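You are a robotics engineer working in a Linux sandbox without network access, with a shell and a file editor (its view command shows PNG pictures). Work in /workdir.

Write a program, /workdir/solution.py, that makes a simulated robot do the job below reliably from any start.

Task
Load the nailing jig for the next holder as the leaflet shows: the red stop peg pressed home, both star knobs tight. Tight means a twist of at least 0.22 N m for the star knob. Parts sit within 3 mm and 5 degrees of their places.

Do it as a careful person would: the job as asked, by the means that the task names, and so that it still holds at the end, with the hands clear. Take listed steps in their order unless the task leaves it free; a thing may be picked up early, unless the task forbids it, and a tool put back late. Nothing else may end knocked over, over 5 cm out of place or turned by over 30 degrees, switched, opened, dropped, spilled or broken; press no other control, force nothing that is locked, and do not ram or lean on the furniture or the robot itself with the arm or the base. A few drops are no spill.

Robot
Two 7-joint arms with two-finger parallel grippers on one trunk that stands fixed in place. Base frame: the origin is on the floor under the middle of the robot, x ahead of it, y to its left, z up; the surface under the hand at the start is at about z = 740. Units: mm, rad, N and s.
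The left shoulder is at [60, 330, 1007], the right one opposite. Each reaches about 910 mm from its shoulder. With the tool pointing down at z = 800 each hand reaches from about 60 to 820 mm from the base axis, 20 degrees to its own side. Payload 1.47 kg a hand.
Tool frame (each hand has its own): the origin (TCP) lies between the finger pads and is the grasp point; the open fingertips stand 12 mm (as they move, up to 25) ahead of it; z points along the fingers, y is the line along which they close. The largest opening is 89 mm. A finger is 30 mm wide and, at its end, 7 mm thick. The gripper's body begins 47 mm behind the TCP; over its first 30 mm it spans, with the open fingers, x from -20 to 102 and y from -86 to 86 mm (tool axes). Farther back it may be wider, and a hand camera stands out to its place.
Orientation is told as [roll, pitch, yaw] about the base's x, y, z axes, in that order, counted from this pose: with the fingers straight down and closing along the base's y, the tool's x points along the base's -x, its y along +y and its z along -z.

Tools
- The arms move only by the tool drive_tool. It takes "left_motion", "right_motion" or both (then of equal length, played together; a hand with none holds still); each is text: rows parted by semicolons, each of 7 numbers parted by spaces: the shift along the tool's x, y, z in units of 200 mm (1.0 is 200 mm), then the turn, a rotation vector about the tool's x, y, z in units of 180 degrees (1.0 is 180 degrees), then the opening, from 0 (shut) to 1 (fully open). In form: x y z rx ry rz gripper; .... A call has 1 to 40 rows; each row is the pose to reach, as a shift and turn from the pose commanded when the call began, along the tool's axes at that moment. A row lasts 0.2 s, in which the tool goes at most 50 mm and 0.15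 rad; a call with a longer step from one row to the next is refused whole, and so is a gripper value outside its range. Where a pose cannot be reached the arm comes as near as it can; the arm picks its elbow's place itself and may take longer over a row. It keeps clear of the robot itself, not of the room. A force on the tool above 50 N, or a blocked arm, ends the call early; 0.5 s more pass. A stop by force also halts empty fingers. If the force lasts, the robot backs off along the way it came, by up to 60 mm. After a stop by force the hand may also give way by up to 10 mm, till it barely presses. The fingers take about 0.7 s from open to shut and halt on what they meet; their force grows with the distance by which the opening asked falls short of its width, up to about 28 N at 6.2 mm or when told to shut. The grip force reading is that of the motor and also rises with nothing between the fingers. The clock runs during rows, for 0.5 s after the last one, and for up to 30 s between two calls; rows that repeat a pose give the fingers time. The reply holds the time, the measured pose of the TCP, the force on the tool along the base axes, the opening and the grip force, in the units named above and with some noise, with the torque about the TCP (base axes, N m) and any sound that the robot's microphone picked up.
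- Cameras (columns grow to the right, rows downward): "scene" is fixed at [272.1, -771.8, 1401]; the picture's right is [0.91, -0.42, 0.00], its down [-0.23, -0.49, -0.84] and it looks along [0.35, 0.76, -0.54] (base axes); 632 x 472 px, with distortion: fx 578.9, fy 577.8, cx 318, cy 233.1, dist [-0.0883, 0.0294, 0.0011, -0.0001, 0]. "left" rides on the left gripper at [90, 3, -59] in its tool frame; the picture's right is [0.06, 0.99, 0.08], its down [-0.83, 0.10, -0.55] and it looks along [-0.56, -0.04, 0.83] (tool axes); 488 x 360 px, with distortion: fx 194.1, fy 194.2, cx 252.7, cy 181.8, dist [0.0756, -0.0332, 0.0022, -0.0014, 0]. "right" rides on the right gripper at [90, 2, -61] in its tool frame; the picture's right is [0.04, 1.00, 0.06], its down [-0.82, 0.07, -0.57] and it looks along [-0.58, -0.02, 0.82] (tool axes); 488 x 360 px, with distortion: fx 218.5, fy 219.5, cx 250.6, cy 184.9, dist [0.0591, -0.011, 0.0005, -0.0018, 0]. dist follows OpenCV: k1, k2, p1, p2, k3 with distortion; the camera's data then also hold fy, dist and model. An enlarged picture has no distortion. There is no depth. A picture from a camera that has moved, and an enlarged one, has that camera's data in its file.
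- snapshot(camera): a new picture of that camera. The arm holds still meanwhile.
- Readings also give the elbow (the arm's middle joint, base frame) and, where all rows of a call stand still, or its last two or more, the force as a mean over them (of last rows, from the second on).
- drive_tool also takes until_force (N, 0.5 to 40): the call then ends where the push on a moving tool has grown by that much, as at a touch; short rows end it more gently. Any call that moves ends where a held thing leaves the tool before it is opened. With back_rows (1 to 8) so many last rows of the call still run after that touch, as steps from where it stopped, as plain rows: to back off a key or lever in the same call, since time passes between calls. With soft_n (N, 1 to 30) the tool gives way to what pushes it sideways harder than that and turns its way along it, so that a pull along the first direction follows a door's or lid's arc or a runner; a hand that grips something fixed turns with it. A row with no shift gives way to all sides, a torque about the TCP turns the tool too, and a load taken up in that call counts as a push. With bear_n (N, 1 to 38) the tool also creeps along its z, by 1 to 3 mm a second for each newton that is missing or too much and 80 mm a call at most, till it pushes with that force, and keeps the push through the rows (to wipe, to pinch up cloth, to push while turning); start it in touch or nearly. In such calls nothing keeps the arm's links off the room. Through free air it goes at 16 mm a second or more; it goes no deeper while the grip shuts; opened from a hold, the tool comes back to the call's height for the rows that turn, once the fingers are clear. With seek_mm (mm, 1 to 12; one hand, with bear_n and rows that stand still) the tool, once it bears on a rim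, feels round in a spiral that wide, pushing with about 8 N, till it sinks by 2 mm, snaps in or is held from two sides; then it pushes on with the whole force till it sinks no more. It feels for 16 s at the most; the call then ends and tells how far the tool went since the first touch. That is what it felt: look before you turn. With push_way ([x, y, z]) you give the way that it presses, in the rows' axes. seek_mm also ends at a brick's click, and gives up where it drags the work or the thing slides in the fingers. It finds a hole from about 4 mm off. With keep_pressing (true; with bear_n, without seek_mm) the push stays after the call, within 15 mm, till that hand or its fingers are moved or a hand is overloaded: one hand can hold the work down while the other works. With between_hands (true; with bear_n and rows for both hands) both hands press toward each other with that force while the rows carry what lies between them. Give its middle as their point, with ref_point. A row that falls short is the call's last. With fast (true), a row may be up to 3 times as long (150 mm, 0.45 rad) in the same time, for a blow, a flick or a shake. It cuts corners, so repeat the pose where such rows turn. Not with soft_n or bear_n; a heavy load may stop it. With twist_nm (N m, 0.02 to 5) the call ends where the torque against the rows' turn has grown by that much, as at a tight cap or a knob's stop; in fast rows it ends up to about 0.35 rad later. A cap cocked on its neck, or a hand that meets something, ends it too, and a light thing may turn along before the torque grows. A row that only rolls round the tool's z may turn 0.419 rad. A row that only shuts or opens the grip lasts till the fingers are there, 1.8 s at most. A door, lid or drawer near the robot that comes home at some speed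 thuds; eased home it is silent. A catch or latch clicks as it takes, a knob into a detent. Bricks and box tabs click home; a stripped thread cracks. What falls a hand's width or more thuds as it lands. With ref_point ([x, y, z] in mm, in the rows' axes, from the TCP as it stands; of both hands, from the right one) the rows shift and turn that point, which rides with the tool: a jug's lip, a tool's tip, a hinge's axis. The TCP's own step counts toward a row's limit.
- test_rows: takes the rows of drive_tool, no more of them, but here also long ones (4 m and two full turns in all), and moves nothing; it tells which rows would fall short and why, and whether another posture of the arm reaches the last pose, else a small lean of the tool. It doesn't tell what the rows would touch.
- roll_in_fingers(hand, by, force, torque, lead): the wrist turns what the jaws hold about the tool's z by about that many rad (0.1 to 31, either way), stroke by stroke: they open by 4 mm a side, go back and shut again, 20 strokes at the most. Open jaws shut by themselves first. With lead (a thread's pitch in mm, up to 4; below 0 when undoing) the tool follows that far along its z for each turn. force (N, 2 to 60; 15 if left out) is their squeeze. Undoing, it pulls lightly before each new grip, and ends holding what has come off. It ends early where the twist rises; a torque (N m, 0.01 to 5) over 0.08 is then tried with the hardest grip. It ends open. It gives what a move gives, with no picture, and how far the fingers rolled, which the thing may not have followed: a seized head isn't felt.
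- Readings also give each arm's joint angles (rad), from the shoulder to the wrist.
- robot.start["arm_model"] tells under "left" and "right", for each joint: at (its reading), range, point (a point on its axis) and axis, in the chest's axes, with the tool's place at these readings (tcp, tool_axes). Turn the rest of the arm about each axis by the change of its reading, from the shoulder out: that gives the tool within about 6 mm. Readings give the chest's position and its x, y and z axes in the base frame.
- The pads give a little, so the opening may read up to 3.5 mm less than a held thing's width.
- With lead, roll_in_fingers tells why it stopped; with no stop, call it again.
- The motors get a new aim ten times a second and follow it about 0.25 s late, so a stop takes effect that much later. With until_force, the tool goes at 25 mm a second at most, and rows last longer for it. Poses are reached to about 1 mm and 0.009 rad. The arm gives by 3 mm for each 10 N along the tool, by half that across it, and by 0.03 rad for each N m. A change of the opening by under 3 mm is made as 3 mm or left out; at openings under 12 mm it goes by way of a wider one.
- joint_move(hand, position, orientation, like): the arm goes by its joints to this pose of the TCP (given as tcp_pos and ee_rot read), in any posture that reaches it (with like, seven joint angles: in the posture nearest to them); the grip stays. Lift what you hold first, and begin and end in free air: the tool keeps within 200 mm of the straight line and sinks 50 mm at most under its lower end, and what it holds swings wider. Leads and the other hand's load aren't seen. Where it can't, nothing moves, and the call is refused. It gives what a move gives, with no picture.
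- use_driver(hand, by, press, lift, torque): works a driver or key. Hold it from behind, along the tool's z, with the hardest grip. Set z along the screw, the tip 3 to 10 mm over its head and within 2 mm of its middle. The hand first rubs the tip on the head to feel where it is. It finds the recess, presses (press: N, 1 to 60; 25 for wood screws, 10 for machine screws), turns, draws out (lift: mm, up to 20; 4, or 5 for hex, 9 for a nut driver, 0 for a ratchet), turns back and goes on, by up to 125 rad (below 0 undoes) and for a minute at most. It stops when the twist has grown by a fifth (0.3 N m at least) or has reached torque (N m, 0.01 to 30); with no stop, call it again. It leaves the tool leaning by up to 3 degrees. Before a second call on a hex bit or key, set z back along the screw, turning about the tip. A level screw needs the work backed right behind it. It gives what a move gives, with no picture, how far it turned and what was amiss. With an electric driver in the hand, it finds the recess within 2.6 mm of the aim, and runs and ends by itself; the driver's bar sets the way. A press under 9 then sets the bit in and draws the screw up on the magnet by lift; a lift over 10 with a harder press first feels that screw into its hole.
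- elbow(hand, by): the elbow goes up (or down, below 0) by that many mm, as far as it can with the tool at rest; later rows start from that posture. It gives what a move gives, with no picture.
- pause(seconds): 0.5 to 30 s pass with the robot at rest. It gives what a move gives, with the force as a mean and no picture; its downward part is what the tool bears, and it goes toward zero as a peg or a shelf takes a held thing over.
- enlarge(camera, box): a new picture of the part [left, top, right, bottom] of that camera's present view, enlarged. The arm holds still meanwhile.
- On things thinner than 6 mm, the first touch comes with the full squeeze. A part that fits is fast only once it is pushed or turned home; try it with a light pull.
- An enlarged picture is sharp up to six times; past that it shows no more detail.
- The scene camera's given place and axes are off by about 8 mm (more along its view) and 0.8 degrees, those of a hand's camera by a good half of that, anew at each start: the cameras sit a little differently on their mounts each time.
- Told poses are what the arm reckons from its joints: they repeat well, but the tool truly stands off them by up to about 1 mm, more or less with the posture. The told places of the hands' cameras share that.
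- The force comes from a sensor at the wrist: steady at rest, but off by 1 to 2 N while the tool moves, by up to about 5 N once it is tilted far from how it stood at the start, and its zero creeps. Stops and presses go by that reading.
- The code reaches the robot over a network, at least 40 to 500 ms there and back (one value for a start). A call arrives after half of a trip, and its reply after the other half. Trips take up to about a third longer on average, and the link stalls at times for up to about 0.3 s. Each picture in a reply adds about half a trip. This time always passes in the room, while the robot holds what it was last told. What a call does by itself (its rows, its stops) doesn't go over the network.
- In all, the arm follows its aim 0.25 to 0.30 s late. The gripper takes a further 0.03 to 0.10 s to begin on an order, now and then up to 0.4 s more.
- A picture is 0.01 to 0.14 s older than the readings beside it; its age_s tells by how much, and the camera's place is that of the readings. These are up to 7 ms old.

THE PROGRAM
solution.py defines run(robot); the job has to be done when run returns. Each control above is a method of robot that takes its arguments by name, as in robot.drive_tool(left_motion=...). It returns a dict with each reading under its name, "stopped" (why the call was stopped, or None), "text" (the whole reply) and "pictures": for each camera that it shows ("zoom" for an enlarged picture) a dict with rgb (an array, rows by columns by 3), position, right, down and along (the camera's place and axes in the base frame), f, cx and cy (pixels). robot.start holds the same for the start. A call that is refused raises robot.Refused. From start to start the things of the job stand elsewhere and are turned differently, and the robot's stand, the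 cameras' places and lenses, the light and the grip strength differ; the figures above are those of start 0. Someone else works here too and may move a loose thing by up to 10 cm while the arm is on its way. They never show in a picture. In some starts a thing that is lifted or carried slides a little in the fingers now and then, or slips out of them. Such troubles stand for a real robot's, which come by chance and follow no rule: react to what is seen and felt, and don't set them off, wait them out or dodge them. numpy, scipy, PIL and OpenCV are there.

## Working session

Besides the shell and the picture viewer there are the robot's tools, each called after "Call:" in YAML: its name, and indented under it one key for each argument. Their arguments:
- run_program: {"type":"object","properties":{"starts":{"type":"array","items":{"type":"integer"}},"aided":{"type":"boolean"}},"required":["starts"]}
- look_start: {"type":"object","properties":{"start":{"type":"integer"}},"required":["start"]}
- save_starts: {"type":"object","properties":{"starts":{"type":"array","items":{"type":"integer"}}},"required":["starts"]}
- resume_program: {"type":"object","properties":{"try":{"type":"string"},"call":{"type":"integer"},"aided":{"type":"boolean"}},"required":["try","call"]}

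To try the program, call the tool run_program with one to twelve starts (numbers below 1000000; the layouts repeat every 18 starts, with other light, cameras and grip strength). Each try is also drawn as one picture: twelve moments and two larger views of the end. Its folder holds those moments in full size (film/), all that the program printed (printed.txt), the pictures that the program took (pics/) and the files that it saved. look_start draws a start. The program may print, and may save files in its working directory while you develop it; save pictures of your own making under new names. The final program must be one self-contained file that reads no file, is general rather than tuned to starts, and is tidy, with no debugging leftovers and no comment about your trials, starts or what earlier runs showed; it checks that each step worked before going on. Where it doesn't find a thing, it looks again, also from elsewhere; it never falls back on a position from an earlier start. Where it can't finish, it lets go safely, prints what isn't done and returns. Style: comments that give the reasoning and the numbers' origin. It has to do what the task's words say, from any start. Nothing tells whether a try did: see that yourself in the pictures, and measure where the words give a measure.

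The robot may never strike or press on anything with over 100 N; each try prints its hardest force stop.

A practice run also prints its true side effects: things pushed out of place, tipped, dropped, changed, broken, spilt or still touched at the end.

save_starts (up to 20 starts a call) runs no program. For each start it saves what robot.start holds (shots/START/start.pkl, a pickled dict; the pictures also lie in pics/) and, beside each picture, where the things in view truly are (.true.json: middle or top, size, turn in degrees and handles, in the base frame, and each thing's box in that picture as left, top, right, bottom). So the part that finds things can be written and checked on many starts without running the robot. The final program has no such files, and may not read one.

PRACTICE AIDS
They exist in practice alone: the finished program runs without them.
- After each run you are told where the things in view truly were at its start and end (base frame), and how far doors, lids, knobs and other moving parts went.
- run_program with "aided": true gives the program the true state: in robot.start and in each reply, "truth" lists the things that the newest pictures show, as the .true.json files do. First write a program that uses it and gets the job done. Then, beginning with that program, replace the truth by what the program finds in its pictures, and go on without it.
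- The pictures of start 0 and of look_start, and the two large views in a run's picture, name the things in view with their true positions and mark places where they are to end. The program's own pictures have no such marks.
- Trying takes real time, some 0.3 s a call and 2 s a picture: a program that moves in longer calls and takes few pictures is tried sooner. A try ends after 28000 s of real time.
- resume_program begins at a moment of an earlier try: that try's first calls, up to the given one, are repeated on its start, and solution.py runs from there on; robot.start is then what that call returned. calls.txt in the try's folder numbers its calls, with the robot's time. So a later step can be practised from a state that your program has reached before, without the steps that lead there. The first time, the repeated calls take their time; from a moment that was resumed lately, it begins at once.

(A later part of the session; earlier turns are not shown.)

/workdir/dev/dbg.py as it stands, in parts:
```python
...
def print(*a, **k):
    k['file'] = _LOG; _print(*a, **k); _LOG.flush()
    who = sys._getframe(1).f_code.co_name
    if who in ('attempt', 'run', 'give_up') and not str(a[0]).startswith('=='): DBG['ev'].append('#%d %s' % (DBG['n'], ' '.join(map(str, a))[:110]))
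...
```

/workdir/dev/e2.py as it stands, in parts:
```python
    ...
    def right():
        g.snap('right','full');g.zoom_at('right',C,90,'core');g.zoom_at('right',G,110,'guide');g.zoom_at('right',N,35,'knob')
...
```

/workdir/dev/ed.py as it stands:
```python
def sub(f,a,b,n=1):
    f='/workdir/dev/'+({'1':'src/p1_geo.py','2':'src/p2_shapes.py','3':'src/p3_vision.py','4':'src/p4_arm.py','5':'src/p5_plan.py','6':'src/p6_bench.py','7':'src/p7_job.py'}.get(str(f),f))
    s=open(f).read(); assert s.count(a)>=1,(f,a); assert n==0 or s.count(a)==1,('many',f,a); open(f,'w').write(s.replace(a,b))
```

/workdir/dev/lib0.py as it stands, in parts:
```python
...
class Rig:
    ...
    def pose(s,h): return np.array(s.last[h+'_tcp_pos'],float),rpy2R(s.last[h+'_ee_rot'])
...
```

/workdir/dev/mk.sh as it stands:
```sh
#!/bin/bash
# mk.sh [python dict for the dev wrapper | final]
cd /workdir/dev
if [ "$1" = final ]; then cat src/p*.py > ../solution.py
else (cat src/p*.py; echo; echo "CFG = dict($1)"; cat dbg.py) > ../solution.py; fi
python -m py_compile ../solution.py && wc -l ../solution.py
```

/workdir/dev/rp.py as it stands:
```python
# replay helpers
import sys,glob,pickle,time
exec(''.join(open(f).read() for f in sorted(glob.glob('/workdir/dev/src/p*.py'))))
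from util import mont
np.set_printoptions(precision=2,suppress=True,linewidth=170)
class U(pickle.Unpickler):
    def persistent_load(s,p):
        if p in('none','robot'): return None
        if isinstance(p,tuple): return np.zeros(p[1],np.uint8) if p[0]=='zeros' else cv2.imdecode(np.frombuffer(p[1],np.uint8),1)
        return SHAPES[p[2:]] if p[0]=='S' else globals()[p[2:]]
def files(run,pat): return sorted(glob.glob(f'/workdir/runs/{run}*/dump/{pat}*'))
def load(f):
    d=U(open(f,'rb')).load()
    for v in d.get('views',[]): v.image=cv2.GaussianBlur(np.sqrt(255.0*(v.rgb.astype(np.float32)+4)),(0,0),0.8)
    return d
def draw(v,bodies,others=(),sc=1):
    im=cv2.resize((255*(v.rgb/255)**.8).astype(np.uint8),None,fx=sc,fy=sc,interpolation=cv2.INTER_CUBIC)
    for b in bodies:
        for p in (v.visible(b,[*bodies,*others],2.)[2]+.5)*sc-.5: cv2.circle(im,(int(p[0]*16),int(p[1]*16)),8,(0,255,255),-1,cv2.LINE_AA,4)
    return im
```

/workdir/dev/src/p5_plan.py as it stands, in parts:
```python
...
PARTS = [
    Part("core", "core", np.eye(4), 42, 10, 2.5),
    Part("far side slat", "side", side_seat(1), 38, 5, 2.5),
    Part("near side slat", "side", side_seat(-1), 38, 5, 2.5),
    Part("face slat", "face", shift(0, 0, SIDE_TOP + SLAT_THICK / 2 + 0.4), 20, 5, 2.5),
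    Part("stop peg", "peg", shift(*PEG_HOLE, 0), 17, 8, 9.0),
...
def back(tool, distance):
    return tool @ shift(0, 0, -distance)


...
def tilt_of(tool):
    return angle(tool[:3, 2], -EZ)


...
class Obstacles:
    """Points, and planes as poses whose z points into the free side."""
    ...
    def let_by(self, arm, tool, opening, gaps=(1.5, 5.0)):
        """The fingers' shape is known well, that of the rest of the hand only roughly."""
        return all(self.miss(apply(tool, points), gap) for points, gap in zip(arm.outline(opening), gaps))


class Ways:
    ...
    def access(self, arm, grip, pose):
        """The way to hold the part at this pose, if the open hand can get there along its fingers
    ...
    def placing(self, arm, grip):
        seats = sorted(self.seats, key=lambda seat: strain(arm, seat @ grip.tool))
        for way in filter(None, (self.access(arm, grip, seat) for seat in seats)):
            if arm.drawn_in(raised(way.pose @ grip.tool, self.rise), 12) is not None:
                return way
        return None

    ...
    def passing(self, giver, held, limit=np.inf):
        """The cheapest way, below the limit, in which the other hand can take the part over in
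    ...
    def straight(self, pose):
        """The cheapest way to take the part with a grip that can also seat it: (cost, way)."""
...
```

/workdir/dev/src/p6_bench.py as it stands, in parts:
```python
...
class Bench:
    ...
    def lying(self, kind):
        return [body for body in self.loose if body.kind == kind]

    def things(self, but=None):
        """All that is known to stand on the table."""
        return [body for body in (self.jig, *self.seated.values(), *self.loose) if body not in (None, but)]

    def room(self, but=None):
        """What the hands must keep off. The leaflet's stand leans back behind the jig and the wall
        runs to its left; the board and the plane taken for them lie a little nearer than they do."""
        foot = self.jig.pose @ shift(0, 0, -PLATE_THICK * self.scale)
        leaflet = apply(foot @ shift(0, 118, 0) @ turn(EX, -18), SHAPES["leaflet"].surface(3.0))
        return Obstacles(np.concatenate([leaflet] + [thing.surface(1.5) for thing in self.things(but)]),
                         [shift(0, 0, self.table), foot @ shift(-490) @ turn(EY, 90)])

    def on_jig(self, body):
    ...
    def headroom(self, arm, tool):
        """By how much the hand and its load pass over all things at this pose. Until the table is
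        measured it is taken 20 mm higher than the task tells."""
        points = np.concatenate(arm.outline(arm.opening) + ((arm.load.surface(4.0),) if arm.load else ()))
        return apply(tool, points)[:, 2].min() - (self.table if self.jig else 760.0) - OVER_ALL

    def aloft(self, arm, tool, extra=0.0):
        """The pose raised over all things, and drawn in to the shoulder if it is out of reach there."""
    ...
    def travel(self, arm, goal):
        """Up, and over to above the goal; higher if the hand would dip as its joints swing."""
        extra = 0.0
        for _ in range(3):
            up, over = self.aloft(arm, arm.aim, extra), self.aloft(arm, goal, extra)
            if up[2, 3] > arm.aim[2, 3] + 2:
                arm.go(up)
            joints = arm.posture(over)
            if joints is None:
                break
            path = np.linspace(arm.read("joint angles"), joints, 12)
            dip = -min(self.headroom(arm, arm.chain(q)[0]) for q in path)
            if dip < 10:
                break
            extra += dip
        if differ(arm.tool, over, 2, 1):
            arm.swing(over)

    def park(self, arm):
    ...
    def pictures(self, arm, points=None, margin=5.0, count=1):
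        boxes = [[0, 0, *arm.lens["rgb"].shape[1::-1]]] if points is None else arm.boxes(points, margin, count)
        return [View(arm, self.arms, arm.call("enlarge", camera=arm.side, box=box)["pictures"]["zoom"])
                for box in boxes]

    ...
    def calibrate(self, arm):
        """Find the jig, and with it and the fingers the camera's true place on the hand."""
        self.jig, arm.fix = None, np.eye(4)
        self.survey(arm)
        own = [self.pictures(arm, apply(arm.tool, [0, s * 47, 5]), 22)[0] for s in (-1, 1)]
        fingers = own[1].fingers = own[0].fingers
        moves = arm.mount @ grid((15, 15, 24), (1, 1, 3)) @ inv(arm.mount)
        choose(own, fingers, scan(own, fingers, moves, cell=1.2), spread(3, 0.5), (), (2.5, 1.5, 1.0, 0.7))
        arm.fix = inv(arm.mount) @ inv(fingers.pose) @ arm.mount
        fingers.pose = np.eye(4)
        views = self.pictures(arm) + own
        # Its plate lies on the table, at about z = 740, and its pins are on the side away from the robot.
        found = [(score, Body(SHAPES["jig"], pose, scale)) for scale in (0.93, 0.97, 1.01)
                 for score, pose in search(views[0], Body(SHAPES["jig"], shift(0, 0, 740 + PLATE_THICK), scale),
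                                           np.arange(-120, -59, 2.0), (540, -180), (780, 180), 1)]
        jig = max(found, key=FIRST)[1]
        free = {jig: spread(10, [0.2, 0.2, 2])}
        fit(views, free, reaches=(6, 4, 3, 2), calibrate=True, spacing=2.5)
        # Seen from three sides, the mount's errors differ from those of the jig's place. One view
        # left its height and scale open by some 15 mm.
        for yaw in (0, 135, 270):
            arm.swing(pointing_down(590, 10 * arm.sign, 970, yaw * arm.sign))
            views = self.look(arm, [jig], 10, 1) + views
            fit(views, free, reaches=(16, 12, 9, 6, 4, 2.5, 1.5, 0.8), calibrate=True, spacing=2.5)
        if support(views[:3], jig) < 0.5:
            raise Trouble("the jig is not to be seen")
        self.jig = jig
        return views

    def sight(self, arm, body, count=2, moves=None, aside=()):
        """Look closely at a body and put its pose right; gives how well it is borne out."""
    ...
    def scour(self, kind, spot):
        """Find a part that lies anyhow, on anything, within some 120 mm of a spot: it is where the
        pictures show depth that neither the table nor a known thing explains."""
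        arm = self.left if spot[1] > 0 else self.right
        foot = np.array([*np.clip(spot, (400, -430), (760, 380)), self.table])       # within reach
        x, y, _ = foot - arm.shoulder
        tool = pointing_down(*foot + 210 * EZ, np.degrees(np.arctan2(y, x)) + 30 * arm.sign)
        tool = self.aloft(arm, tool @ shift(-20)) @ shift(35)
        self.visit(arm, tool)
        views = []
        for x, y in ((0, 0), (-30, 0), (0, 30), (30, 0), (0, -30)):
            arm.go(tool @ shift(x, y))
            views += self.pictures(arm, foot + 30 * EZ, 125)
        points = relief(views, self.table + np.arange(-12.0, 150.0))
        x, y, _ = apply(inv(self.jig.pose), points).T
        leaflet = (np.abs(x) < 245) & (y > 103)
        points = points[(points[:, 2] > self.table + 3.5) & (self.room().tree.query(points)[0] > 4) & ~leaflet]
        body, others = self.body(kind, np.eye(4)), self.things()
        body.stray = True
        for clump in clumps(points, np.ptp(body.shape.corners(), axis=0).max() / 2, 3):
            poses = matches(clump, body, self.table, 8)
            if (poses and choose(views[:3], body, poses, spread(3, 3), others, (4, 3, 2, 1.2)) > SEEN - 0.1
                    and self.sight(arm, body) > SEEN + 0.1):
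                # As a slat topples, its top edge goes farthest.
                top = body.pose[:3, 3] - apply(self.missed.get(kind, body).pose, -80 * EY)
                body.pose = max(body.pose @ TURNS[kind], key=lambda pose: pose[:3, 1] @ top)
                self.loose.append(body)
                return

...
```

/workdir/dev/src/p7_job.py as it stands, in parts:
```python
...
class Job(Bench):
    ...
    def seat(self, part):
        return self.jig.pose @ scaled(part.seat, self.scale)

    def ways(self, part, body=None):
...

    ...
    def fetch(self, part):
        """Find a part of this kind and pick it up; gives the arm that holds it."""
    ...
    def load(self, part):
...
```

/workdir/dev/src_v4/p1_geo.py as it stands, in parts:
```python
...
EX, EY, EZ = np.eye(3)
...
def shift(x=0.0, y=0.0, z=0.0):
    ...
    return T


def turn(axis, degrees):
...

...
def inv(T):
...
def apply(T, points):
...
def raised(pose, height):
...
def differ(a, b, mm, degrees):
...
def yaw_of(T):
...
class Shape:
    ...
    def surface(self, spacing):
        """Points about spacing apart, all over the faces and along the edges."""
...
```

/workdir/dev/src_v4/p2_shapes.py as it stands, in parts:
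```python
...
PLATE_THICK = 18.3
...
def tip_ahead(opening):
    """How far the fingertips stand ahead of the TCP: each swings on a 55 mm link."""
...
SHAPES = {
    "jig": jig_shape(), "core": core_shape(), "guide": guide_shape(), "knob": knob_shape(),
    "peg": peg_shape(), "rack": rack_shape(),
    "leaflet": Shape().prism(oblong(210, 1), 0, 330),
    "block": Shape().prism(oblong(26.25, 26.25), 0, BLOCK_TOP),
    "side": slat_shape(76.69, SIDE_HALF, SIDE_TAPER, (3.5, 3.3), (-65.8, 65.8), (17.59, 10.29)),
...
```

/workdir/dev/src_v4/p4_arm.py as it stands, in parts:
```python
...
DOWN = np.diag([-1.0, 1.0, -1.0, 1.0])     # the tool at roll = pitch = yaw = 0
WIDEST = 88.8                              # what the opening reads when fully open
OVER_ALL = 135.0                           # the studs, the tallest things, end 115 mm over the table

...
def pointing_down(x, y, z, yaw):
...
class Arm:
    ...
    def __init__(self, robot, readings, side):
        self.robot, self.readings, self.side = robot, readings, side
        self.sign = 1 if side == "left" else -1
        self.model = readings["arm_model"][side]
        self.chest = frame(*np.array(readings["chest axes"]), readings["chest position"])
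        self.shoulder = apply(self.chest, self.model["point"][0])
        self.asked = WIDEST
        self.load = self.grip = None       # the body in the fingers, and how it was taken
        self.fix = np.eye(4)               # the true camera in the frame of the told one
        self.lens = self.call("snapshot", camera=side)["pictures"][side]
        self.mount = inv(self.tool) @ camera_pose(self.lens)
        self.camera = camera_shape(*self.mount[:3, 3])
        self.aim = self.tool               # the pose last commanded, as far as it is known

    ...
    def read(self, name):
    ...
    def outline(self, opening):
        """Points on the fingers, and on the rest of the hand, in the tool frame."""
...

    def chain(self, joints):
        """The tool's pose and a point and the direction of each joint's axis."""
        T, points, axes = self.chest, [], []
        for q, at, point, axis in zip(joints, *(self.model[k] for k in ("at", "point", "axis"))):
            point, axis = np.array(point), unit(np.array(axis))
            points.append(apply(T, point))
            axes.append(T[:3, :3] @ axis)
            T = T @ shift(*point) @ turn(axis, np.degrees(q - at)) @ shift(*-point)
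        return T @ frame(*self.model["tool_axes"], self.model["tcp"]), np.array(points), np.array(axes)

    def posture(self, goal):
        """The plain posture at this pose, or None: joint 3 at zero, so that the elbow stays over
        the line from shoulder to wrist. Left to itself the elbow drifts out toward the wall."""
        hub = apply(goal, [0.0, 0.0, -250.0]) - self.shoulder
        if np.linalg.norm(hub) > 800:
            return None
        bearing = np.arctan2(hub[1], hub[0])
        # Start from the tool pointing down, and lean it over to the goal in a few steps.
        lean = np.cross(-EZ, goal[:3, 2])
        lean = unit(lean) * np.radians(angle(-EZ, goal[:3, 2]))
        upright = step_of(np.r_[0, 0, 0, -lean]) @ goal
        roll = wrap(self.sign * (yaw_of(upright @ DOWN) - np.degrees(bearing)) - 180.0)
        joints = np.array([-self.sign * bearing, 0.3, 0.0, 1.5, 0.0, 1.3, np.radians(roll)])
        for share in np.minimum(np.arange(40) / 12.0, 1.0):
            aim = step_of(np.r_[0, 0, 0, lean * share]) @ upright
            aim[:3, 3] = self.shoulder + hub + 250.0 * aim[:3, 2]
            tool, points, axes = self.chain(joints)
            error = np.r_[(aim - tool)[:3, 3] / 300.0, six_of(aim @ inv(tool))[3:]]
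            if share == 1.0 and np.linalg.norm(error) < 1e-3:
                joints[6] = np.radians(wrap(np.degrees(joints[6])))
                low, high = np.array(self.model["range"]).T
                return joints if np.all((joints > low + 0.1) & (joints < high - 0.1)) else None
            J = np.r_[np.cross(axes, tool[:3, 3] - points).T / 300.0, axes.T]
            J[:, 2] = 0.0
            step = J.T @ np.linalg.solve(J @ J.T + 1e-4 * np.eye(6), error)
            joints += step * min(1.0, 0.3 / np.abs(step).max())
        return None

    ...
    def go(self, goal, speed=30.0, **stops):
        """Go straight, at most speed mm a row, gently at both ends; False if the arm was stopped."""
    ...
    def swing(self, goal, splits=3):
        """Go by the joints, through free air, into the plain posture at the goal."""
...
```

View /workdir/dev/a.png

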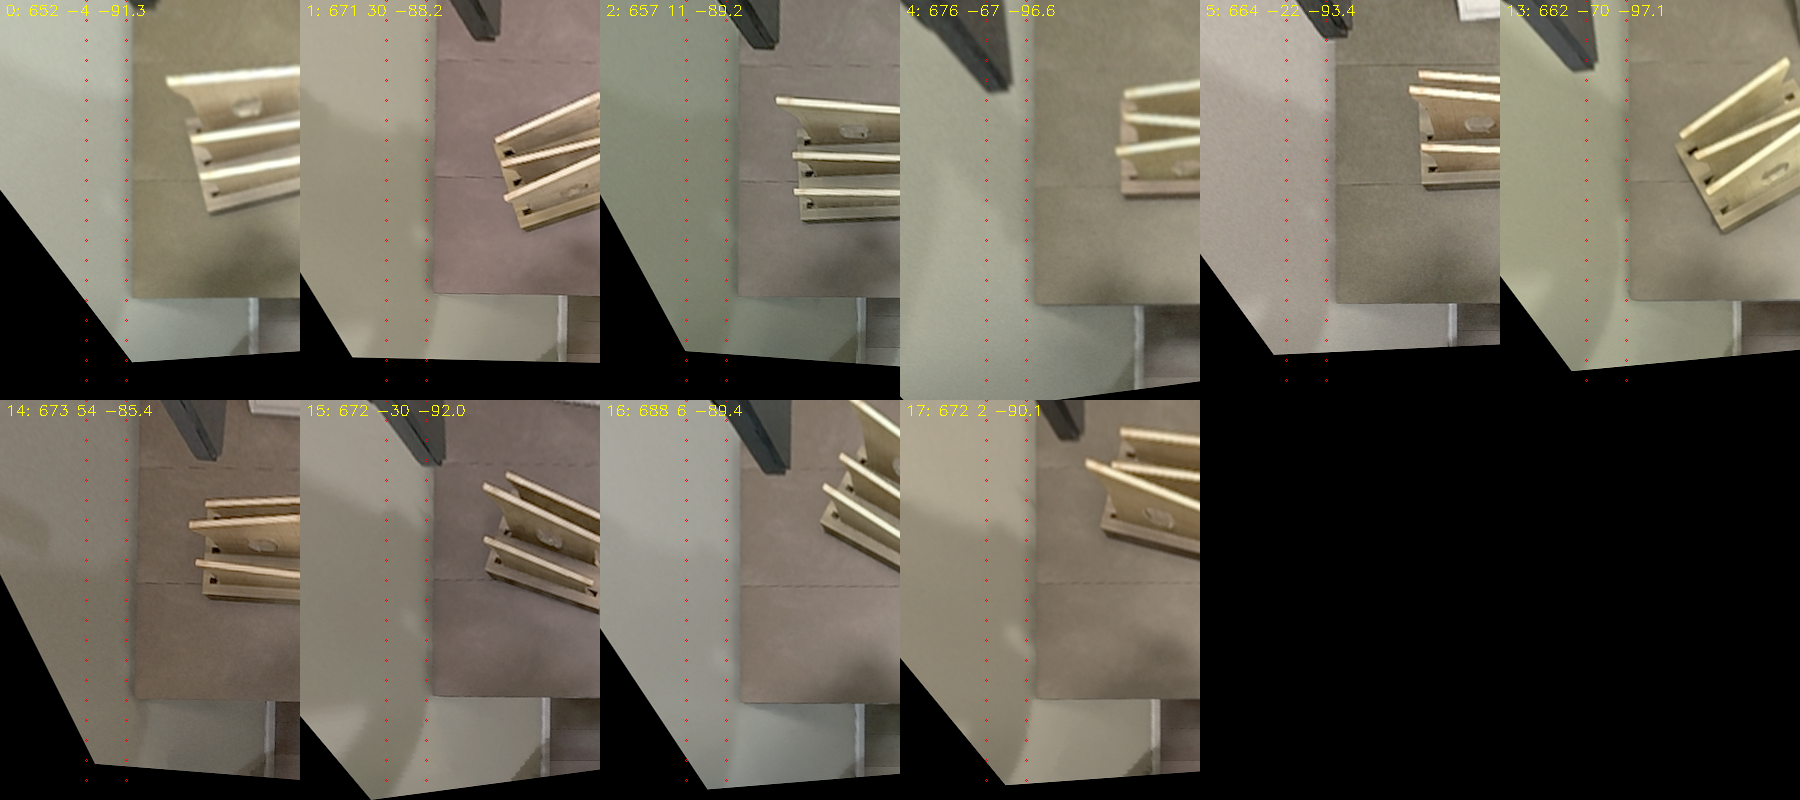

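```bash
cd /workdir/dev; cat > e1.py <<'E'
from ed import sub
sub(4,'''        self.fix = np.eye(4)               # the true camera in the frame of the told one
''','''        self.fix = np.eye(4)               # the true camera in the frame of the told one
        self.wall = shift(0, 450) @ turn(EX, 90)       # z points into the room; measured with the jig
''')
sub(4,'''                return joints if np.all((joints > low + 0.1) & (joints < high - 0.1)) else None
''','''                clear = apply(inv(self.wall), points)[:, 2].min() > WRIST
                return joints if clear and np.all((joints > low + 0.1) & (joints < high - 0.1)) else None
''')
sub(4,'''OVER_ALL = 135.0 ''','''WRIST = 88.0                           # how far the forearm bulges beside the wrist's joints
OVER_ALL = 135.0 '''.replace('WRIST = 88.0                           ','WRIST = 88.0                               '))
sub(6,'''        """What the hands must keep off. The leaflet's stand leans back behind the jig and the wall
        runs to its left; the board and the plane taken for them lie a little nearer than they do."""
        foot = self.jig.pose @ shift(0, 0, -PLATE_THICK * self.scale)
        leaflet = apply(foot @ shift(0, 118, 0) @ turn(EX, -18), SHAPES["leaflet"].surface(3.0))
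        return Obstacles(np.concatenate([leaflet] + [thing.surface(1.5) for thing in self.things(but)]),
                         [shift(0, 0, self.table), foot @ shift(-490) @ turn(EY, 90)])
''','''        """What the hands must keep off. The leaflet's stand leans back behind the jig; the board
        taken for it is nearer and steeper."""
        foot = self.jig.pose @ shift(0, 118, -PLATE_THICK * self.scale)
        leaflet = apply(foot @ turn(EX, -18), SHAPES["leaflet"].surface(3.0))
        return Obstacles(np.concatenate([leaflet] + [thing.surface(1.5) for thing in self.things(but)]),
                         [shift(0, 0, self.table), self.left.wall])
''')
sub(6,'''        points = np.concatenate(arm.outline(arm.opening) + ((arm.load.surface(4.0),) if arm.load else ()))
        return apply(tool, points)[:, 2].min() -''','''        return apply(tool, arm.bulk())[:, 2].min() -''')
sub(4,'''    def chain(self, joints):''','''    def bulk(self):
        """Points on the hand as it is now, and on its load."""
        return np.concatenate(self.outline(self.opening) + ((self.load.surface(4.0),) if self.load else ()))

    def chain(self, joints):''')
sub(6,'''        """Up, and over to above the goal; higher if the hand would dip as its joints swing."""
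        extra = 0.0
        for _ in range(3):
            up, over = self.aloft(arm, arm.aim, extra), self.aloft(arm, goal, extra)
            if up[2, 3] > arm.aim[2, 3] + 2:
                arm.go(up)
            joints = arm.posture(over)
            if joints is None:
                break
            path = np.linspace(arm.read("joint angles"), joints, 12)
            dip = -min(self.headroom(arm, arm.chain(q)[0]) for q in path)
            if dip < 10:
                break
            extra += dip
        if differ(arm.tool, over, 2, 1):
            arm.swing(over)
''','''        """Up, and over to above the goal; higher if the hand would dip as its joints swing, and
        further from the wall if it would come within 25 mm of it."""
        start, extra, aside = arm.aim, 0.0, 0.0
        for _ in range(4):
            up, over = (self.aloft(arm, shift(*aside * arm.wall[:3, 2]) @ pose, extra) for pose in (start, goal))
            if aside or up[2, 3] > arm.aim[2, 3] + 2:
                arm.go(up)
            joints = arm.posture(over)
            if joints is None:
                break
            path = [arm.chain(q)[0] for q in np.linspace(arm.read("joint angles"), joints, 12)]
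            dip = -min(self.headroom(arm, tool) for tool in path)
            near = 25 - min(apply(inv(arm.wall) @ tool, arm.bulk())[:, 2].min() for tool in path)
            if dip < 10 and near < 0:
                break
            extra, aside = extra + max(dip, 0), aside + (near > 0) * (near + 10)
        if differ(arm.tool, over, 2, 1):
            arm.swing(over)
        if aside:
            arm.go(self.aloft(arm, goal), until_force=8)
''')
sub(6,'''        self.jig = jig
        return views''','''        self.jig = jig
        # It is screwed to the table, whose left end, 480 mm from it, stands at the wall.
        self.left.wall = self.right.wall = jig.pose @ shift(-490) @ turn(EY, 90)
        return views''')
sub(6,'''        foot = np.array([*np.clip(spot, (400, -430), (760, 380)), self.table])       # within reach
        x, y, _ = foot - arm.shoulder
        tool = pointing_down(*foot + 210 * EZ, np.degrees(np.arctan2(y, x)) + 30 * arm.sign)
''','''        stand = np.clip(spot, (400, -430), (760, arm.wall[1, 3] - 220))      # within reach
        x, y = stand - arm.shoulder[:2]
        tool = pointing_down(*stand, self.table + 210, np.degrees(np.arctan2(y, x)) + 30 * arm.sign)
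''')
sub(6,"self.pictures(arm, foot + 30 * EZ, 125)","self.pictures(arm, [*spot, self.table + 30], 125)")
E
python e1.py; cat plan_test.py
```

```text
# offline planner test on the 18 layouts
from rp import *
import json
from off import truth
class FR:
    class Refused(Exception): pass
    def __init__(s,st): s.start=st
    def snapshot(s,camera): return s.start
JIG={4:(676,-67,-92),6:(674,39,-88)}
for i in map(int,sys.argv[1:]):
    st=pickle.load(open(f'/workdir/shots/{i}/start.pkl','rb')); job=Job(FR(st)); T=truth(i)
    core=[t for t in T if 'core' in t['name']][0]; s=core['size'][0]/121; tab=core['foot_top_z'][0]
    x,y,yaw=JIG.get(i,(678,-20,-90)); job.jig=Body(SHAPES['jig'],shift(x,y,tab+18.3*s)@turn(EZ,yaw),s)
    for t in T:
        k={'tapered core':'core','nail guide':'guide','star knob':'knob','stop peg':'peg','peg block':'block','side slat':'side','face slat':'face'}.get(t['name'])
        if not k: continue
        c=t['centre']
        if k in('side','face'):
            half,taper=(SIDE_HALF,SIDE_TAPER) if k=='side' else (FACE_HALF,TAPER)
            P=shift(c[0],c[1],tab+(8+half)*s)@turn(EZ,t['yaw'])@turn(EY,taper)@UPRIGHT
        else: P=shift(c[0],c[1],tab+BLOCK_TOP*s*(k=='peg'))@turn(EZ,t['yaw'])
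        if not any(np.linalg.norm((b.pose-P)[:3,3])<5 for b in job.lying(k)): job.loose.append(job.body(k,P))
    def show(w): return w and '%s c%.1f op%.0f/%.0f tips%s tilt%.0f yaw%.0f'%(w.arm.side[0],w.grip.cost,w.opening,w.grip.width,apply(w.grip.tool,[0,0,tip_ahead(w.grip.width)]).round(0),tilt_of(w.pose@w.grip.tool),yaw_of(w.pose@w.grip.tool@DOWN))
    print('start',i,'s %.3f'%s)
    for p in PARTS:
        t=time.time(); seat=job.seat(p)
        b=min(job.lying(p.kind),key=lambda b:np.linalg.norm((b.pose-seat)[:3,3]))
        W=job.ways(p,b); w=W.picking(b.pose); out=[show(w)]
        if w:
            q=W.placing(w.arm,w.grip)
            if not q:
                h=W.passing(w.arm,w.grip)[1]; out.append('PASS '+str(show(h))+(' giver tilt %.0f z %.0f'%(tilt_of(h.pose@w.grip.tool),h.pose[2,3]) if h else '')); q=h and W.placing(h.arm,h.grip)
            out.append(q and show(q).split('] ')[1]+' op%.0f'%q.opening)
        print('  ',p.name[:6],*out,'%.1fs'%(time.time()-t),sep=' | ')
        job.loose.remove(b); b.pose=inv(job.jig.pose)@seat; job.seated[p.name]=b
```

```bash
cd /workdir/dev; cat > plan_test.py <<'E'
# offline planner test on checkpoints of real runs
from rp import *
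for run in sys.argv[1:]:
    f=sorted(glob.glob(f'/workdir/runs/{run}/ck1_*.pkl'))[0]; job=U(open(f,'rb')).load()[2]
    for a in job.arms: a.wall=job.jig.pose@shift(-490)@turn(EY,90)
    def show(w): return w and '%s c%.1f op%.0f/%.0f tips%s tilt%.0f yaw%.0f'%(w.arm.side[0],w.grip.cost,w.opening,w.grip.width,apply(w.grip.tool,[0,0,tip_ahead(w.grip.width)]).round(0),tilt_of(w.pose@w.grip.tool),yaw_of(w.pose@w.grip.tool@DOWN))
    print(run,'s %.3f'%job.scale)
    for p in PARTS:
        t=time.time(); seat=job.seat(p); got=[]
        job.pick=lambda way,body: got.extend([way,body]); job.stock=lambda *a:0
        job.fetch(p); w,b=got; W=job.ways(p,b); out=[show(w)]
        q=W.placing(w.arm,w.grip)
        if not q:
            h=W.passing(w.arm,w.grip)[1]; out.append('PASS '+str(show(h))+(' giver tilt %.0f z %.0f'%(tilt_of(h.pose@w.grip.tool),h.pose[2,3]) if h else '')); q=h and W.placing(h.arm,h.grip)
        out.append(q and show(q).split('] ')[1]+' op%.0f'%q.opening)
        if p.kind in('side','face') or len(out)>2 or not q: print('  ',p.name[:4],*out,'%.1fs'%(time.time()-t),sep=' | ')
        job.loose.remove(b); b.pose=seat; job.seated[p.name]=b
E
python plan_test.py 019_start0 021_start1 021_start2 019_start5 021_start13 019_start14 019_start15 021_start16 019_start17 | sed 's/  */ /g'
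```

```text
019_start0 s 1.005
 | far | l c0.0 op32/8 tips[0. 6. 0.] tilt7 yaw-78 | tilt0 yaw-96 op32 | 1.0s
 | near | l c0.6 op24/8 tips[ 1. 11. 0.] tilt7 yaw-78 | tilt0 yaw-87 op32 | 0.4s
 | face | l c0.9 op32/8 tips[-20. 22. 0.] tilt11 yaw-78 | PASS r c2.9 op89/83 tips[22. 0. -2.] tilt58 yaw-21 giver tilt 33 z 919 | tilt0 yaw-91 op89 | 13.3s
021_start1 s 0.954
 | far | l c0.0 op31/7 tips[0. 5. 0.] tilt7 yaw111 | tilt0 yaw-93 op23 | 0.8s
 | near | l c0.6 op23/7 tips[ 1. 10. 0.] tilt4 yaw-69 | tilt10 yaw-83 op31 | 0.5s
 | face | l c1.9 op31/7 tips[-46. 22. 0.] tilt1 yaw-69 | PASS r c1.1 op89/81 tips[10. 0. -2.] tilt46 yaw-4 giver tilt 44 z 914 | tilt0 yaw-88 op89 | 14.0s
021_start2 s 0.977
 | far | l c0.0 op31/7 tips[0. 5. 0.] tilt7 yaw-86 | tilt0 yaw-94 op31 | 0.7s
 | near | l c0.6 op17/7 tips[ 1. 10. 0.] tilt7 yaw-86 | tilt0 yaw-84 op31 | 0.4s
 | face | l c0.9 op31/7 tips[-20. 21. 0.] tilt11 yaw-87 | PASS r c1.6 op89/81 tips[22. 0. -2.] tilt58 yaw-21 giver tilt 33 z 925 | tilt0 yaw-89 op89 | 13.6s
019_start5 s 0.959
 | far | l c1.2 op17/7 tips[ 1. 15. 0.] tilt13 yaw-91 | tilt20 yaw-98 op31 | 11.8s
 | near | l c0.6 op17/7 tips[ 1. 10. 0.] tilt7 yaw-92 | tilt0 yaw-89 op31 | 0.3s
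 | face | l c0.9 op31/7 tips[-20. 20. 0.] tilt11 yaw-91 | PASS r c1.6 op89/79 tips[22. 0. -2.] tilt58 yaw-21 giver tilt 33 z 921 | tilt0 yaw-93 op89 | 13.0s
021_start13 s 1.015
 | far | l c1.9 op32/8 tips[-48. 9. 0.] tilt13 yaw-67 | PASS r c1.2 op32/8 tips[ 1. 16. 0.] tilt28 yaw90 giver tilt 22 z 921 | tilt30 yaw78 op32 | 65.9s
 | near | l c0.0 op32/8 tips[0. 6. 0.] tilt7 yaw112 | tilt0 yaw-92 op32 | 0.3s
 | face | l c1.9 op32/8 tips[-46. 24. 0.] tilt1 yaw-68 | PASS r c3.5 op89/84 tips[22. 0. -2.] tilt48 yaw-15 giver tilt 44 z 928 | tilt0 yaw-97 op89 | 12.4s
019_start14 s 0.948
 | far | l c0.0 op17/7 tips[0. 5. 0.] tilt7 yaw92 | tilt0 yaw-90 op23 | 0.6s
 | near | l c0.6 op17/7 tips[ 1. 10. 0.] tilt3 yaw-88 | tilt10 yaw-81 op31 | 0.3s
 | face | l c1.9 op31/7 tips[-46. 22. 0.] tilt1 yaw-88 | PASS r c1.1 op89/80 tips[10. 0. -2.] tilt47 yaw-7 giver tilt 44 z 930 | tilt10 yaw-85 op89 | 17.2s
019_start15 s 0.922
 | far | l c1.2 op17/7 tips[ 1. 14. 0.] tilt13 yaw-110 | tilt20 yaw-97 op31 | 12.2s
 | near | l c0.6 op17/7 tips[1. 9. 0.] tilt7 yaw-110 | tilt0 yaw-87 op31 | 0.3s
 | face | l c1.9 op31/7 tips[-46. 21. 0.] tilt1 yaw-110 | PASS r c1.1 op89/78 tips[10. 0. -2.] tilt48 yaw-15 giver tilt 44 z 928 | tilt0 yaw-92 op89 | 15.2s
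021_start16 s 0.938
 | far | l c0.0 op31/7 tips[0. 4. 0.] tilt13 yaw-118 | tilt20 yaw-94 op23 | 10.1s
 | near | l c0.6 op17/7 tips[1. 9. 0.] tilt7 yaw-118 | tilt0 yaw-85 op31 | 0.3s
 | face | l c1.9 op31/7 tips[-46. 21. 0.] tilt1 yaw-118 | PASS r c1.1 op89/79 tips[10. 0. -2.] tilt46 yaw-4 giver tilt 44 z 914 | tilt0 yaw-89 op89 | 16.0s
019_start17 s 0.995
 | far | l c0.0 op32/8 tips[0. 6. 0.] tilt3 yaw75 | tilt10 yaw-95 op32 | 0.8s
 | near | l c0.6 op24/8 tips[ 1. 11. 0.] tilt3 yaw75 | tilt10 yaw-85 op32 | 0.4s
 | face | l c0.9 op32/8 tips[-20. 21. 0.] tilt11 yaw-105 | PASS r c2.4 op89/82 tips[22. 0. -2.] tilt58 yaw-21 giver tilt 33 z 919 | tilt0 yaw-90 op89 | 13.8s
```

```bash
cd /workdir/dev; grep -A12 "step 2 .*#140" ../runs/021_start13/log.txt | cut -c1-150; grep -A25 "step 2 " ../runs/019_start13/log.txt | grep "WAY\|swing" | cut -c1-150; cat > e.py <<'E'
from rp import *
def J(run):
    f=sorted(glob.glob(f'/workdir/runs/{run}/ck1_*.pkl'))[0]; job=U(open(f,'rb')).load()[2]
    for a in job.arms: a.wall=job.jig.pose@shift(-900)@turn(EY,90)
    return job, job.jig.pose@shift(-490)@turn(EY,90)
job,w=J('021_start1'); a=job.left
q=a.posture(pointing_down(627,440,903,60)); print(apply(inv(w),a.chain(q)[1])[:,2])
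job,w=J('021_start13'); a=job.left
T=pointing_down(539.8,141.3,1008,-90)@turn(EY,77); print(T[:3,2])
q=a.posture(T); print(apply(inv(w),a.chain(q)[1])[:,2], np.degrees(q))
for b in job.lying('side'):
    c,way=job.ways(PARTS[1],b).straight(b.pose)
    if way:
        for T in (way.pose@way.grip.tool, back(way.pose@way.grip.tool,40)):
            q=a.posture(T); print(tilt_of(T),apply(inv(w),a.chain(q)[1])[:,2], np.degrees(q))
E
python e.py
```

```text
== step 2 seat the far side slat call #140 cpu 33
  WAY straight None cpu 7.9
  WAY straight None cpu 8.6
  WAY roundabout ('left', 'cost 0.0', 'w 7.7 op 17.7', 'tips', array([0.4, 6.4, 0. ]), 'tilt 4 yaw -68') cpu 12.9
  WAY roundabout ('left', 'cost 0.6', 'w 7.7 op 31.7', 'tips', array([ 0.7, 11.4,  0. ]), 'tilt 7 yaw -68') cpu 12.1
   #141 t288 r drive<go<travel<park [663.  -68.1 901.9] yaw -96.2 tilt 0.1 F [-0.3 -0.1 -0.9] M [ 0.02 -0.02 -0.01] op 46.1 gf 0.0  
   #142 t293 r swing<travel<park<pick [ 450.  -250.3 1069.8] yaw 44.8 tilt 28.0 F [-0.2 -1.5 -0.5] M [ 0.22 -0.07  0.09] op 46.1 gf 0.1  
   #143 t295 l swing<travel<pick<_dpick [647.2 222.7 893.4] yaw -67.9 tilt 3.7 F [ 0.2 -0.5  0.2] M [ 0.05  0.05 -0.01] op 88.7 gf 0.0  
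   #144 t297 l drive<open_to<pick<_dpick [646.8 223.3 894.3] yaw -68.0 tilt 3.7 F [ 0.3 -0.2  0.3] M [0.01 0.06 0.  ] op 17.7 gf 0.1  
   #145 t301 l drive<go<size_up<pick [571.9 193.5 905.5] yaw -68.0 tilt 3.7 F [0.5 0.  0.5] M [-0.02  0.1  -0.01] op 17.7 gf 0.1 {'until_force': 8} 
   #147 t304 l drive<go<size_up<pick [647.4 223.9 894.1] yaw -67.9 tilt 3.7 F [0.3 0.  0.4] M [-0.04  0.05  0.  ] op 17.7 gf 0.1  
  see #149 sight side 0.82 at [645.7 220.9 780.1] yaw -68.4 moved [-0.45 -0.66 -0.77] [ 0.79 -0.24  0.36] ov/149_sight_side_34.jpg
   #150 t308 l drive<go<take<pick [645.8 223.9 845.8] yaw -68.0 tilt 3.7 F [ 0.2 -0.5  0.4] M [0.05 0.04 0.01] op 17.7 gf 0.0 {'until_force': 5} 
  WAY straight None cpu 8.4
  WAY straight None cpu 8.9
  WAY roundabout ('left', 'cost 0.6', 'w 7.7 op 23.7', 'tips', array([ 0.7, 11.4,  0. ]), 'tilt 4 yaw -68') cpu 13.8
  WAY roundabout ('left', 'cost 0.6', 'w 7.7 op 31.7', 'tips', array([ 0.7, 11.4,  0. ]), 'tilt 7 yaw -68') cpu 12.4
   #75 t176 r swing<travel<park<pick [ 450.3 -250.  1069.9] yaw 45.1 tilt 27.9 F [ 0.1 -1.5 -0.6] M [ 0.25 -0.04  0.1 ] op 46.1 gf 0.1  
   #76 t179 l swing<travel<pick<fetch [647.  223.6 892.9] yaw -67.7 tilt 3.8 F [-0.4  0.  -0.1] M [-0.03 -0.04  0.01] op 88.7 gf 0.0  
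  WAY placing None cpu 0.0
  WAY passing ('right', 'cost 0.0', 'w 7.7 op 31.7', 'tips', array([ 0.4, -6.4,  0. ]), 'tilt 83 yaw 90') cpu 4.6
   #89 t205 l swing<travel<visit<hand_over [ 540.    36.1 1055.7] yaw 87.1 tilt 90.2 F [1.6 2.1 0. ] M [ 0.05  0.01 -0.25] op 7.5 gf 28.1  
   #92 t211 r swing<hand_over<load<attempt [ 540.2 -139.9 1020.5] yaw 90.0 tilt 82.8 F [-0.9 -0.5  0. ] M [ 0.03  0.   -0.09] op 31.9 gf 0.0  
  WAY placing None cpu 0.0
  WAY passing ('right', 'cost 1.5', 'w 7.7 op 31.7', 'tips', array([  1. , -16.4,   0. ]), 'tilt 77 yaw 89') cpu 4.5
   #97 t225 r swing<travel<park<visit [ 450.1 -250.1 1069.7] yaw 45.2 tilt 27.9 F [-0.5 -1.5 -0.7] M [ 0.24 -0.09  0.08] op 31.9 gf 0.1  
   #99 t228 l swing<swing<travel<visit [540.4  32.1 990.4] yaw -179.7 tilt 90.3 F [ 1.9  2.  -0.2] M [ 0.03  0.01 -0.29] op 7.5 gf 27.9  
   #100 t231 l swing<swing<travel<visit [540.6  29.  975.3] yaw 155.5 tilt 90.0 F [ 1.   1.8 -0.1] M [ 0.05  0.01 -0.14] op 7.5 gf 28.1  
   #103 t236 r swing<hand_over<load<attempt [ 539.4 -147.7 1010.9] yaw 88.0 tilt 77.5 F [-1.  -0.5 -0.3] M [ 0.07 -0.03 -0.12] op 31.9 gf 0.1  
   #108 t246 r swing<travel<park<visit [ 450.  -250.2 1070.6] yaw 44.9 tilt 28.1 F [-0.4 -1.3 -0.8] M [ 0.23 -0.09  0.07] op 31.9 gf 0.1  
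   #111 t251 l swing<swing<travel<visit [546.4  85.9 969.3] yaw 174.4 tilt 51.1 F [ 1.1  0.9 -0.7] M [-0.13  0.12 -0.08] op 7.5 gf 27.9  
   #112 t255 l swing<swing<travel<visit [ 645.9  222.2 1003. ] yaw -67.2 tilt 5.8 F [ 0.3  0.6 -0.5] M [-0.1   0.05 -0.01] op 7.5 gf 28.0  
  WAY straight None cpu 8.2
  WAY straight None cpu 10.5
  WAY roundabout ('left', 'cost 0.9', 'w 7.7 op 31.7', 'tips', array([ 0.7, 11.4,  0. ]), 'tilt 7 yaw -68') cpu 12.2
  WAY roundabout ('left', 'cost 0.7', 'w 7.7 op 31.7', 'tips', array([ 0.7, 11.4,  0. ]), 'tilt 3 yaw -67') cpu 11.7
   #118 t302 l swing<travel<pick<fetch [646.3 222.5 904.6] yaw -67.2 tilt 3.1 F [-0.3 -0.2 -0.2] M [ 0.   -0.03  0.  ] op 24.1 gf 0.0  
  WAY placing None cpu 0.0
  WAY passing ('right', 'cost 0.1', 'w 7.7 op 31.7', 'tips', array([ 0.4, -6.4,  0. ]), 'tilt 83 yaw 90') cpu 3.6
   #131 t328 l swing<travel<visit<hand_over [ 539.8   36.4 1056.9] yaw 80.4 tilt 90.0 F [1.3 2.1 0.1] M [ 0.07  0.   -0.2 ] op 7.5 gf 27.8  
   #134 t333 r swing<hand_over<load<attempt [ 539.9 -139.8 1020.2] yaw 91.2 tilt 82.6 F [-0.7 -0.5 -0.4] M [ 0.08  0.   -0.06] op 31.9 gf 0.0  
  WAY placing None cpu 0.0
  WAY passing ('right', 'cost 0.9', 'w 7.7 op 31.7', 'tips', array([  0.7, -11.4,   0. ]), 'tilt 81 yaw 90') cpu 3.9
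   #139 t347 r swing<travel<park<visit [ 449.8 -249.9 1069.9] yaw 45.1 tilt 28.0 F [ 0.1 -1.3 -1. ] M [ 0.22 -0.05  0.09] op 31.9 gf 0.1  
   #140 t348 l swing<travel<visit<hand_over [ 540.4   24.5 1000.1] yaw -89.4 tilt 74.9 F [ 1.7  1.2 -0.6] M [-0.08  0.08 -0.27] op 7.5 gf 27.8  
   #143 t353 r swing<hand_over<load<attempt [ 541.1 -143.8 1010.8] yaw 88.9 tilt 80.9 F [-0.6 -0.5 -0.6] M [ 0.1   0.   -0.06] op 31.9 gf 0.1  
  WAY placing ('right', 'cost 0.9', 'w 7.7 op 31.7', 'tips', array([  0.7, -11.4,   0. ]), 'tilt 20 yaw -101') cpu 0.0
   #155 t374 l swing<travel<park<visit [ 450.   250.4 1070.2] yaw -45.0 tilt 27.8 F [1.  0.1 0.2] M [-0.02  0.16 -0.06] op 20.9 gf 0.1  
   #158 t378 r swing<swing<travel<visit [592.7 -46.  949.1] yaw -175.6 tilt 51.4 F [-0.6  0.3 -1.1] M [ 0.04 -0.03 -0.04] op 7.5 gf 27.8  
   #159 t380 r swing<swing<travel<visit [700.4 -81.1 951.1] yaw -101.2 tilt 19.7 F [-0.2 -0.4 -1.1] M [ 0.08 -0.04  0.01] op 7.5 gf 27.8  
  WAY placing None cpu 0.0
  WAY passing None cpu 3.9
  WAY placing None cpu 0.0
  WAY passing None cpu 3.7
   #167 t417 r swing<travel<park<attempt [ 450.3 -249.8 1069.7] yaw 45.1 tilt 27.9 F [-0.2 -1.4 -0.9] M [ 0.22 -0.06  0.09] op 7.5 gf 27.7  
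[171.26 171.26 153.1  145.46  91.96  91.96  79.65]
[-0.    0.97 -0.22]
[167.64 167.64 297.38 319.55 531.3  531.3  440.83] [ 44.86  46.17   0.    66.77 -55.49 123.04 128.85]
```

```bash
cd /workdir/dev; cat > e.py <<'E'
from rp import *
def J(run):
    f=sorted(glob.glob(f'/workdir/runs/{run}/ck2_*.pkl'))[0]; job=U(open(f,'rb')).load()[2]
    for a in job.arms: a.wall=job.jig.pose@shift(-490)@turn(EY,90)
    return job
job=J('021_start13'); a=job.left
for b in job.lying('side'):
    W=job.ways(PARTS[1],b); print(b.pose[:3,3],yaw_of(b.pose))
    for g in W.grips:
        tp=apply(g.tool,[0,0,tip_ahead(g.width)]); T=W.seats[0]@g.tool
        if g.width>10 or tp[1]<8 or tp[1]>13 or abs(tp[0])>30 or T[1,2]>0.01 or tilt_of(T)>47: continue
        p=W.access(a,g,W.seats[0])
        if b is job.lying('side')[0] or p: print(tp.round(),'tilt %.0f yaw %.0f'%(tilt_of(T),yaw_of(T@DOWN)),'room',W.room.let_by(a,T,g.width+10),'post',[a.posture(raised(T,h)) is not None for h in (0,42,W.rise)],'acc',bool(p),'place',bool(W.placing(a,g)),'pick',bool(W.access(a,g,b.pose)), W.room.let_by(a,b.pose@g.tool,g.width+10), a.posture(b.pose@g.tool) is not None)
E
python e.py | sed 's/True/Y/g; s/False/-/g'
```

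```text
[645.24 220.18 780.74] -68.11791088755857
[ 1. 11.  0.] tilt 0 yaw -102 room Y post [-, -, -] acc - place - pick Y Y Y
[ 1. 11.  0.] tilt 10 yaw -102 room Y post [-, -, -] acc - place - pick Y Y Y
[ 1. 11.  0.] tilt 20 yaw -102 room Y post [-, -, -] acc - place - pick Y Y Y
[ 1. 11.  0.] tilt 30 yaw -102 room Y post [Y, -, -] acc - place - pick Y Y Y
[ 1. 11.  0.] tilt 0 yaw 78 room Y post [-, -, -] acc - place - pick Y Y Y
[ 1. 11.  0.] tilt 10 yaw 78 room Y post [-, -, -] acc - place - pick Y Y Y
[ 1. 11.  0.] tilt 20 yaw 78 room Y post [-, -, -] acc - place - pick Y Y Y
[ 1. 11.  0.] tilt 30 yaw 78 room Y post [Y, -, -] acc - place - pick Y Y Y
[ 1. 11.  0.] tilt 45 yaw 78 room - post [Y, Y, Y] acc - place - pick - - Y
[-21.  13.   0.] tilt 0 yaw -102 room Y post [-, -, -] acc - place - pick Y Y Y
[-21.  13.   0.] tilt 10 yaw -102 room - post [-, -, -] acc - place - pick Y Y Y
[-21.  13.   0.] tilt 20 yaw -102 room - post [-, -, -] acc - place - pick Y Y Y
[-21.  13.   0.] tilt 30 yaw -102 room - post [Y, Y, -] acc - place - pick Y Y Y
[-21.  13.   0.] tilt 0 yaw 78 room Y post [-, -, -] acc - place - pick Y Y Y
[-21.  13.   0.] tilt 10 yaw 78 room - post [-, -, -] acc - place - pick Y Y Y
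[-21.  13.   0.] tilt 20 yaw 78 room - post [-, -, -] acc - place - pick Y Y Y
[-21.  13.   0.] tilt 30 yaw 78 room - post [Y, Y, -] acc - place - pick Y Y Y
[-21.  13.   0.] tilt 45 yaw 78 room - post [Y, Y, Y] acc - place - pick - - Y
[23. 10.  0.] tilt 0 yaw -102 room Y post [-, -, -] acc - place - pick - - Y
[23. 10.  0.] tilt 10 yaw -102 room Y post [-, -, -] acc - place - pick - - Y
[23. 10.  0.] tilt 20 yaw -102 room Y post [-, -, -] acc - place - pick Y Y Y
[23. 10.  0.] tilt 30 yaw -102 room Y post [-, -, -] acc - place - pick - - Y
[23. 10.  0.] tilt 0 yaw 78 room Y post [-, -, -] acc - place - pick - - Y
[23. 10.  0.] tilt 10 yaw 78 room Y post [-, -, -] acc - place - pick - - Y
[23. 10.  0.] tilt 20 yaw 78 room Y post [-, -, -] acc - place - pick Y Y Y
[23. 10.  0.] tilt 30 yaw 78 room Y post [-, -, -] acc - place - pick - - Y
[23. 10.  0.] tilt 45 yaw 78 room - post [Y, Y, Y] acc - place - pick - - Y
[688.23 237.82 780.9 ] 111.75634538902602
```

```bash
cd /workdir/dev; ./mk.sh ""; df -h /workdir | tail -1; du -sh ../runs
```

```text
2079 ../solution.py
/dev/vda        252G  3.4G   78G   5% /
1.9G	../runs
```

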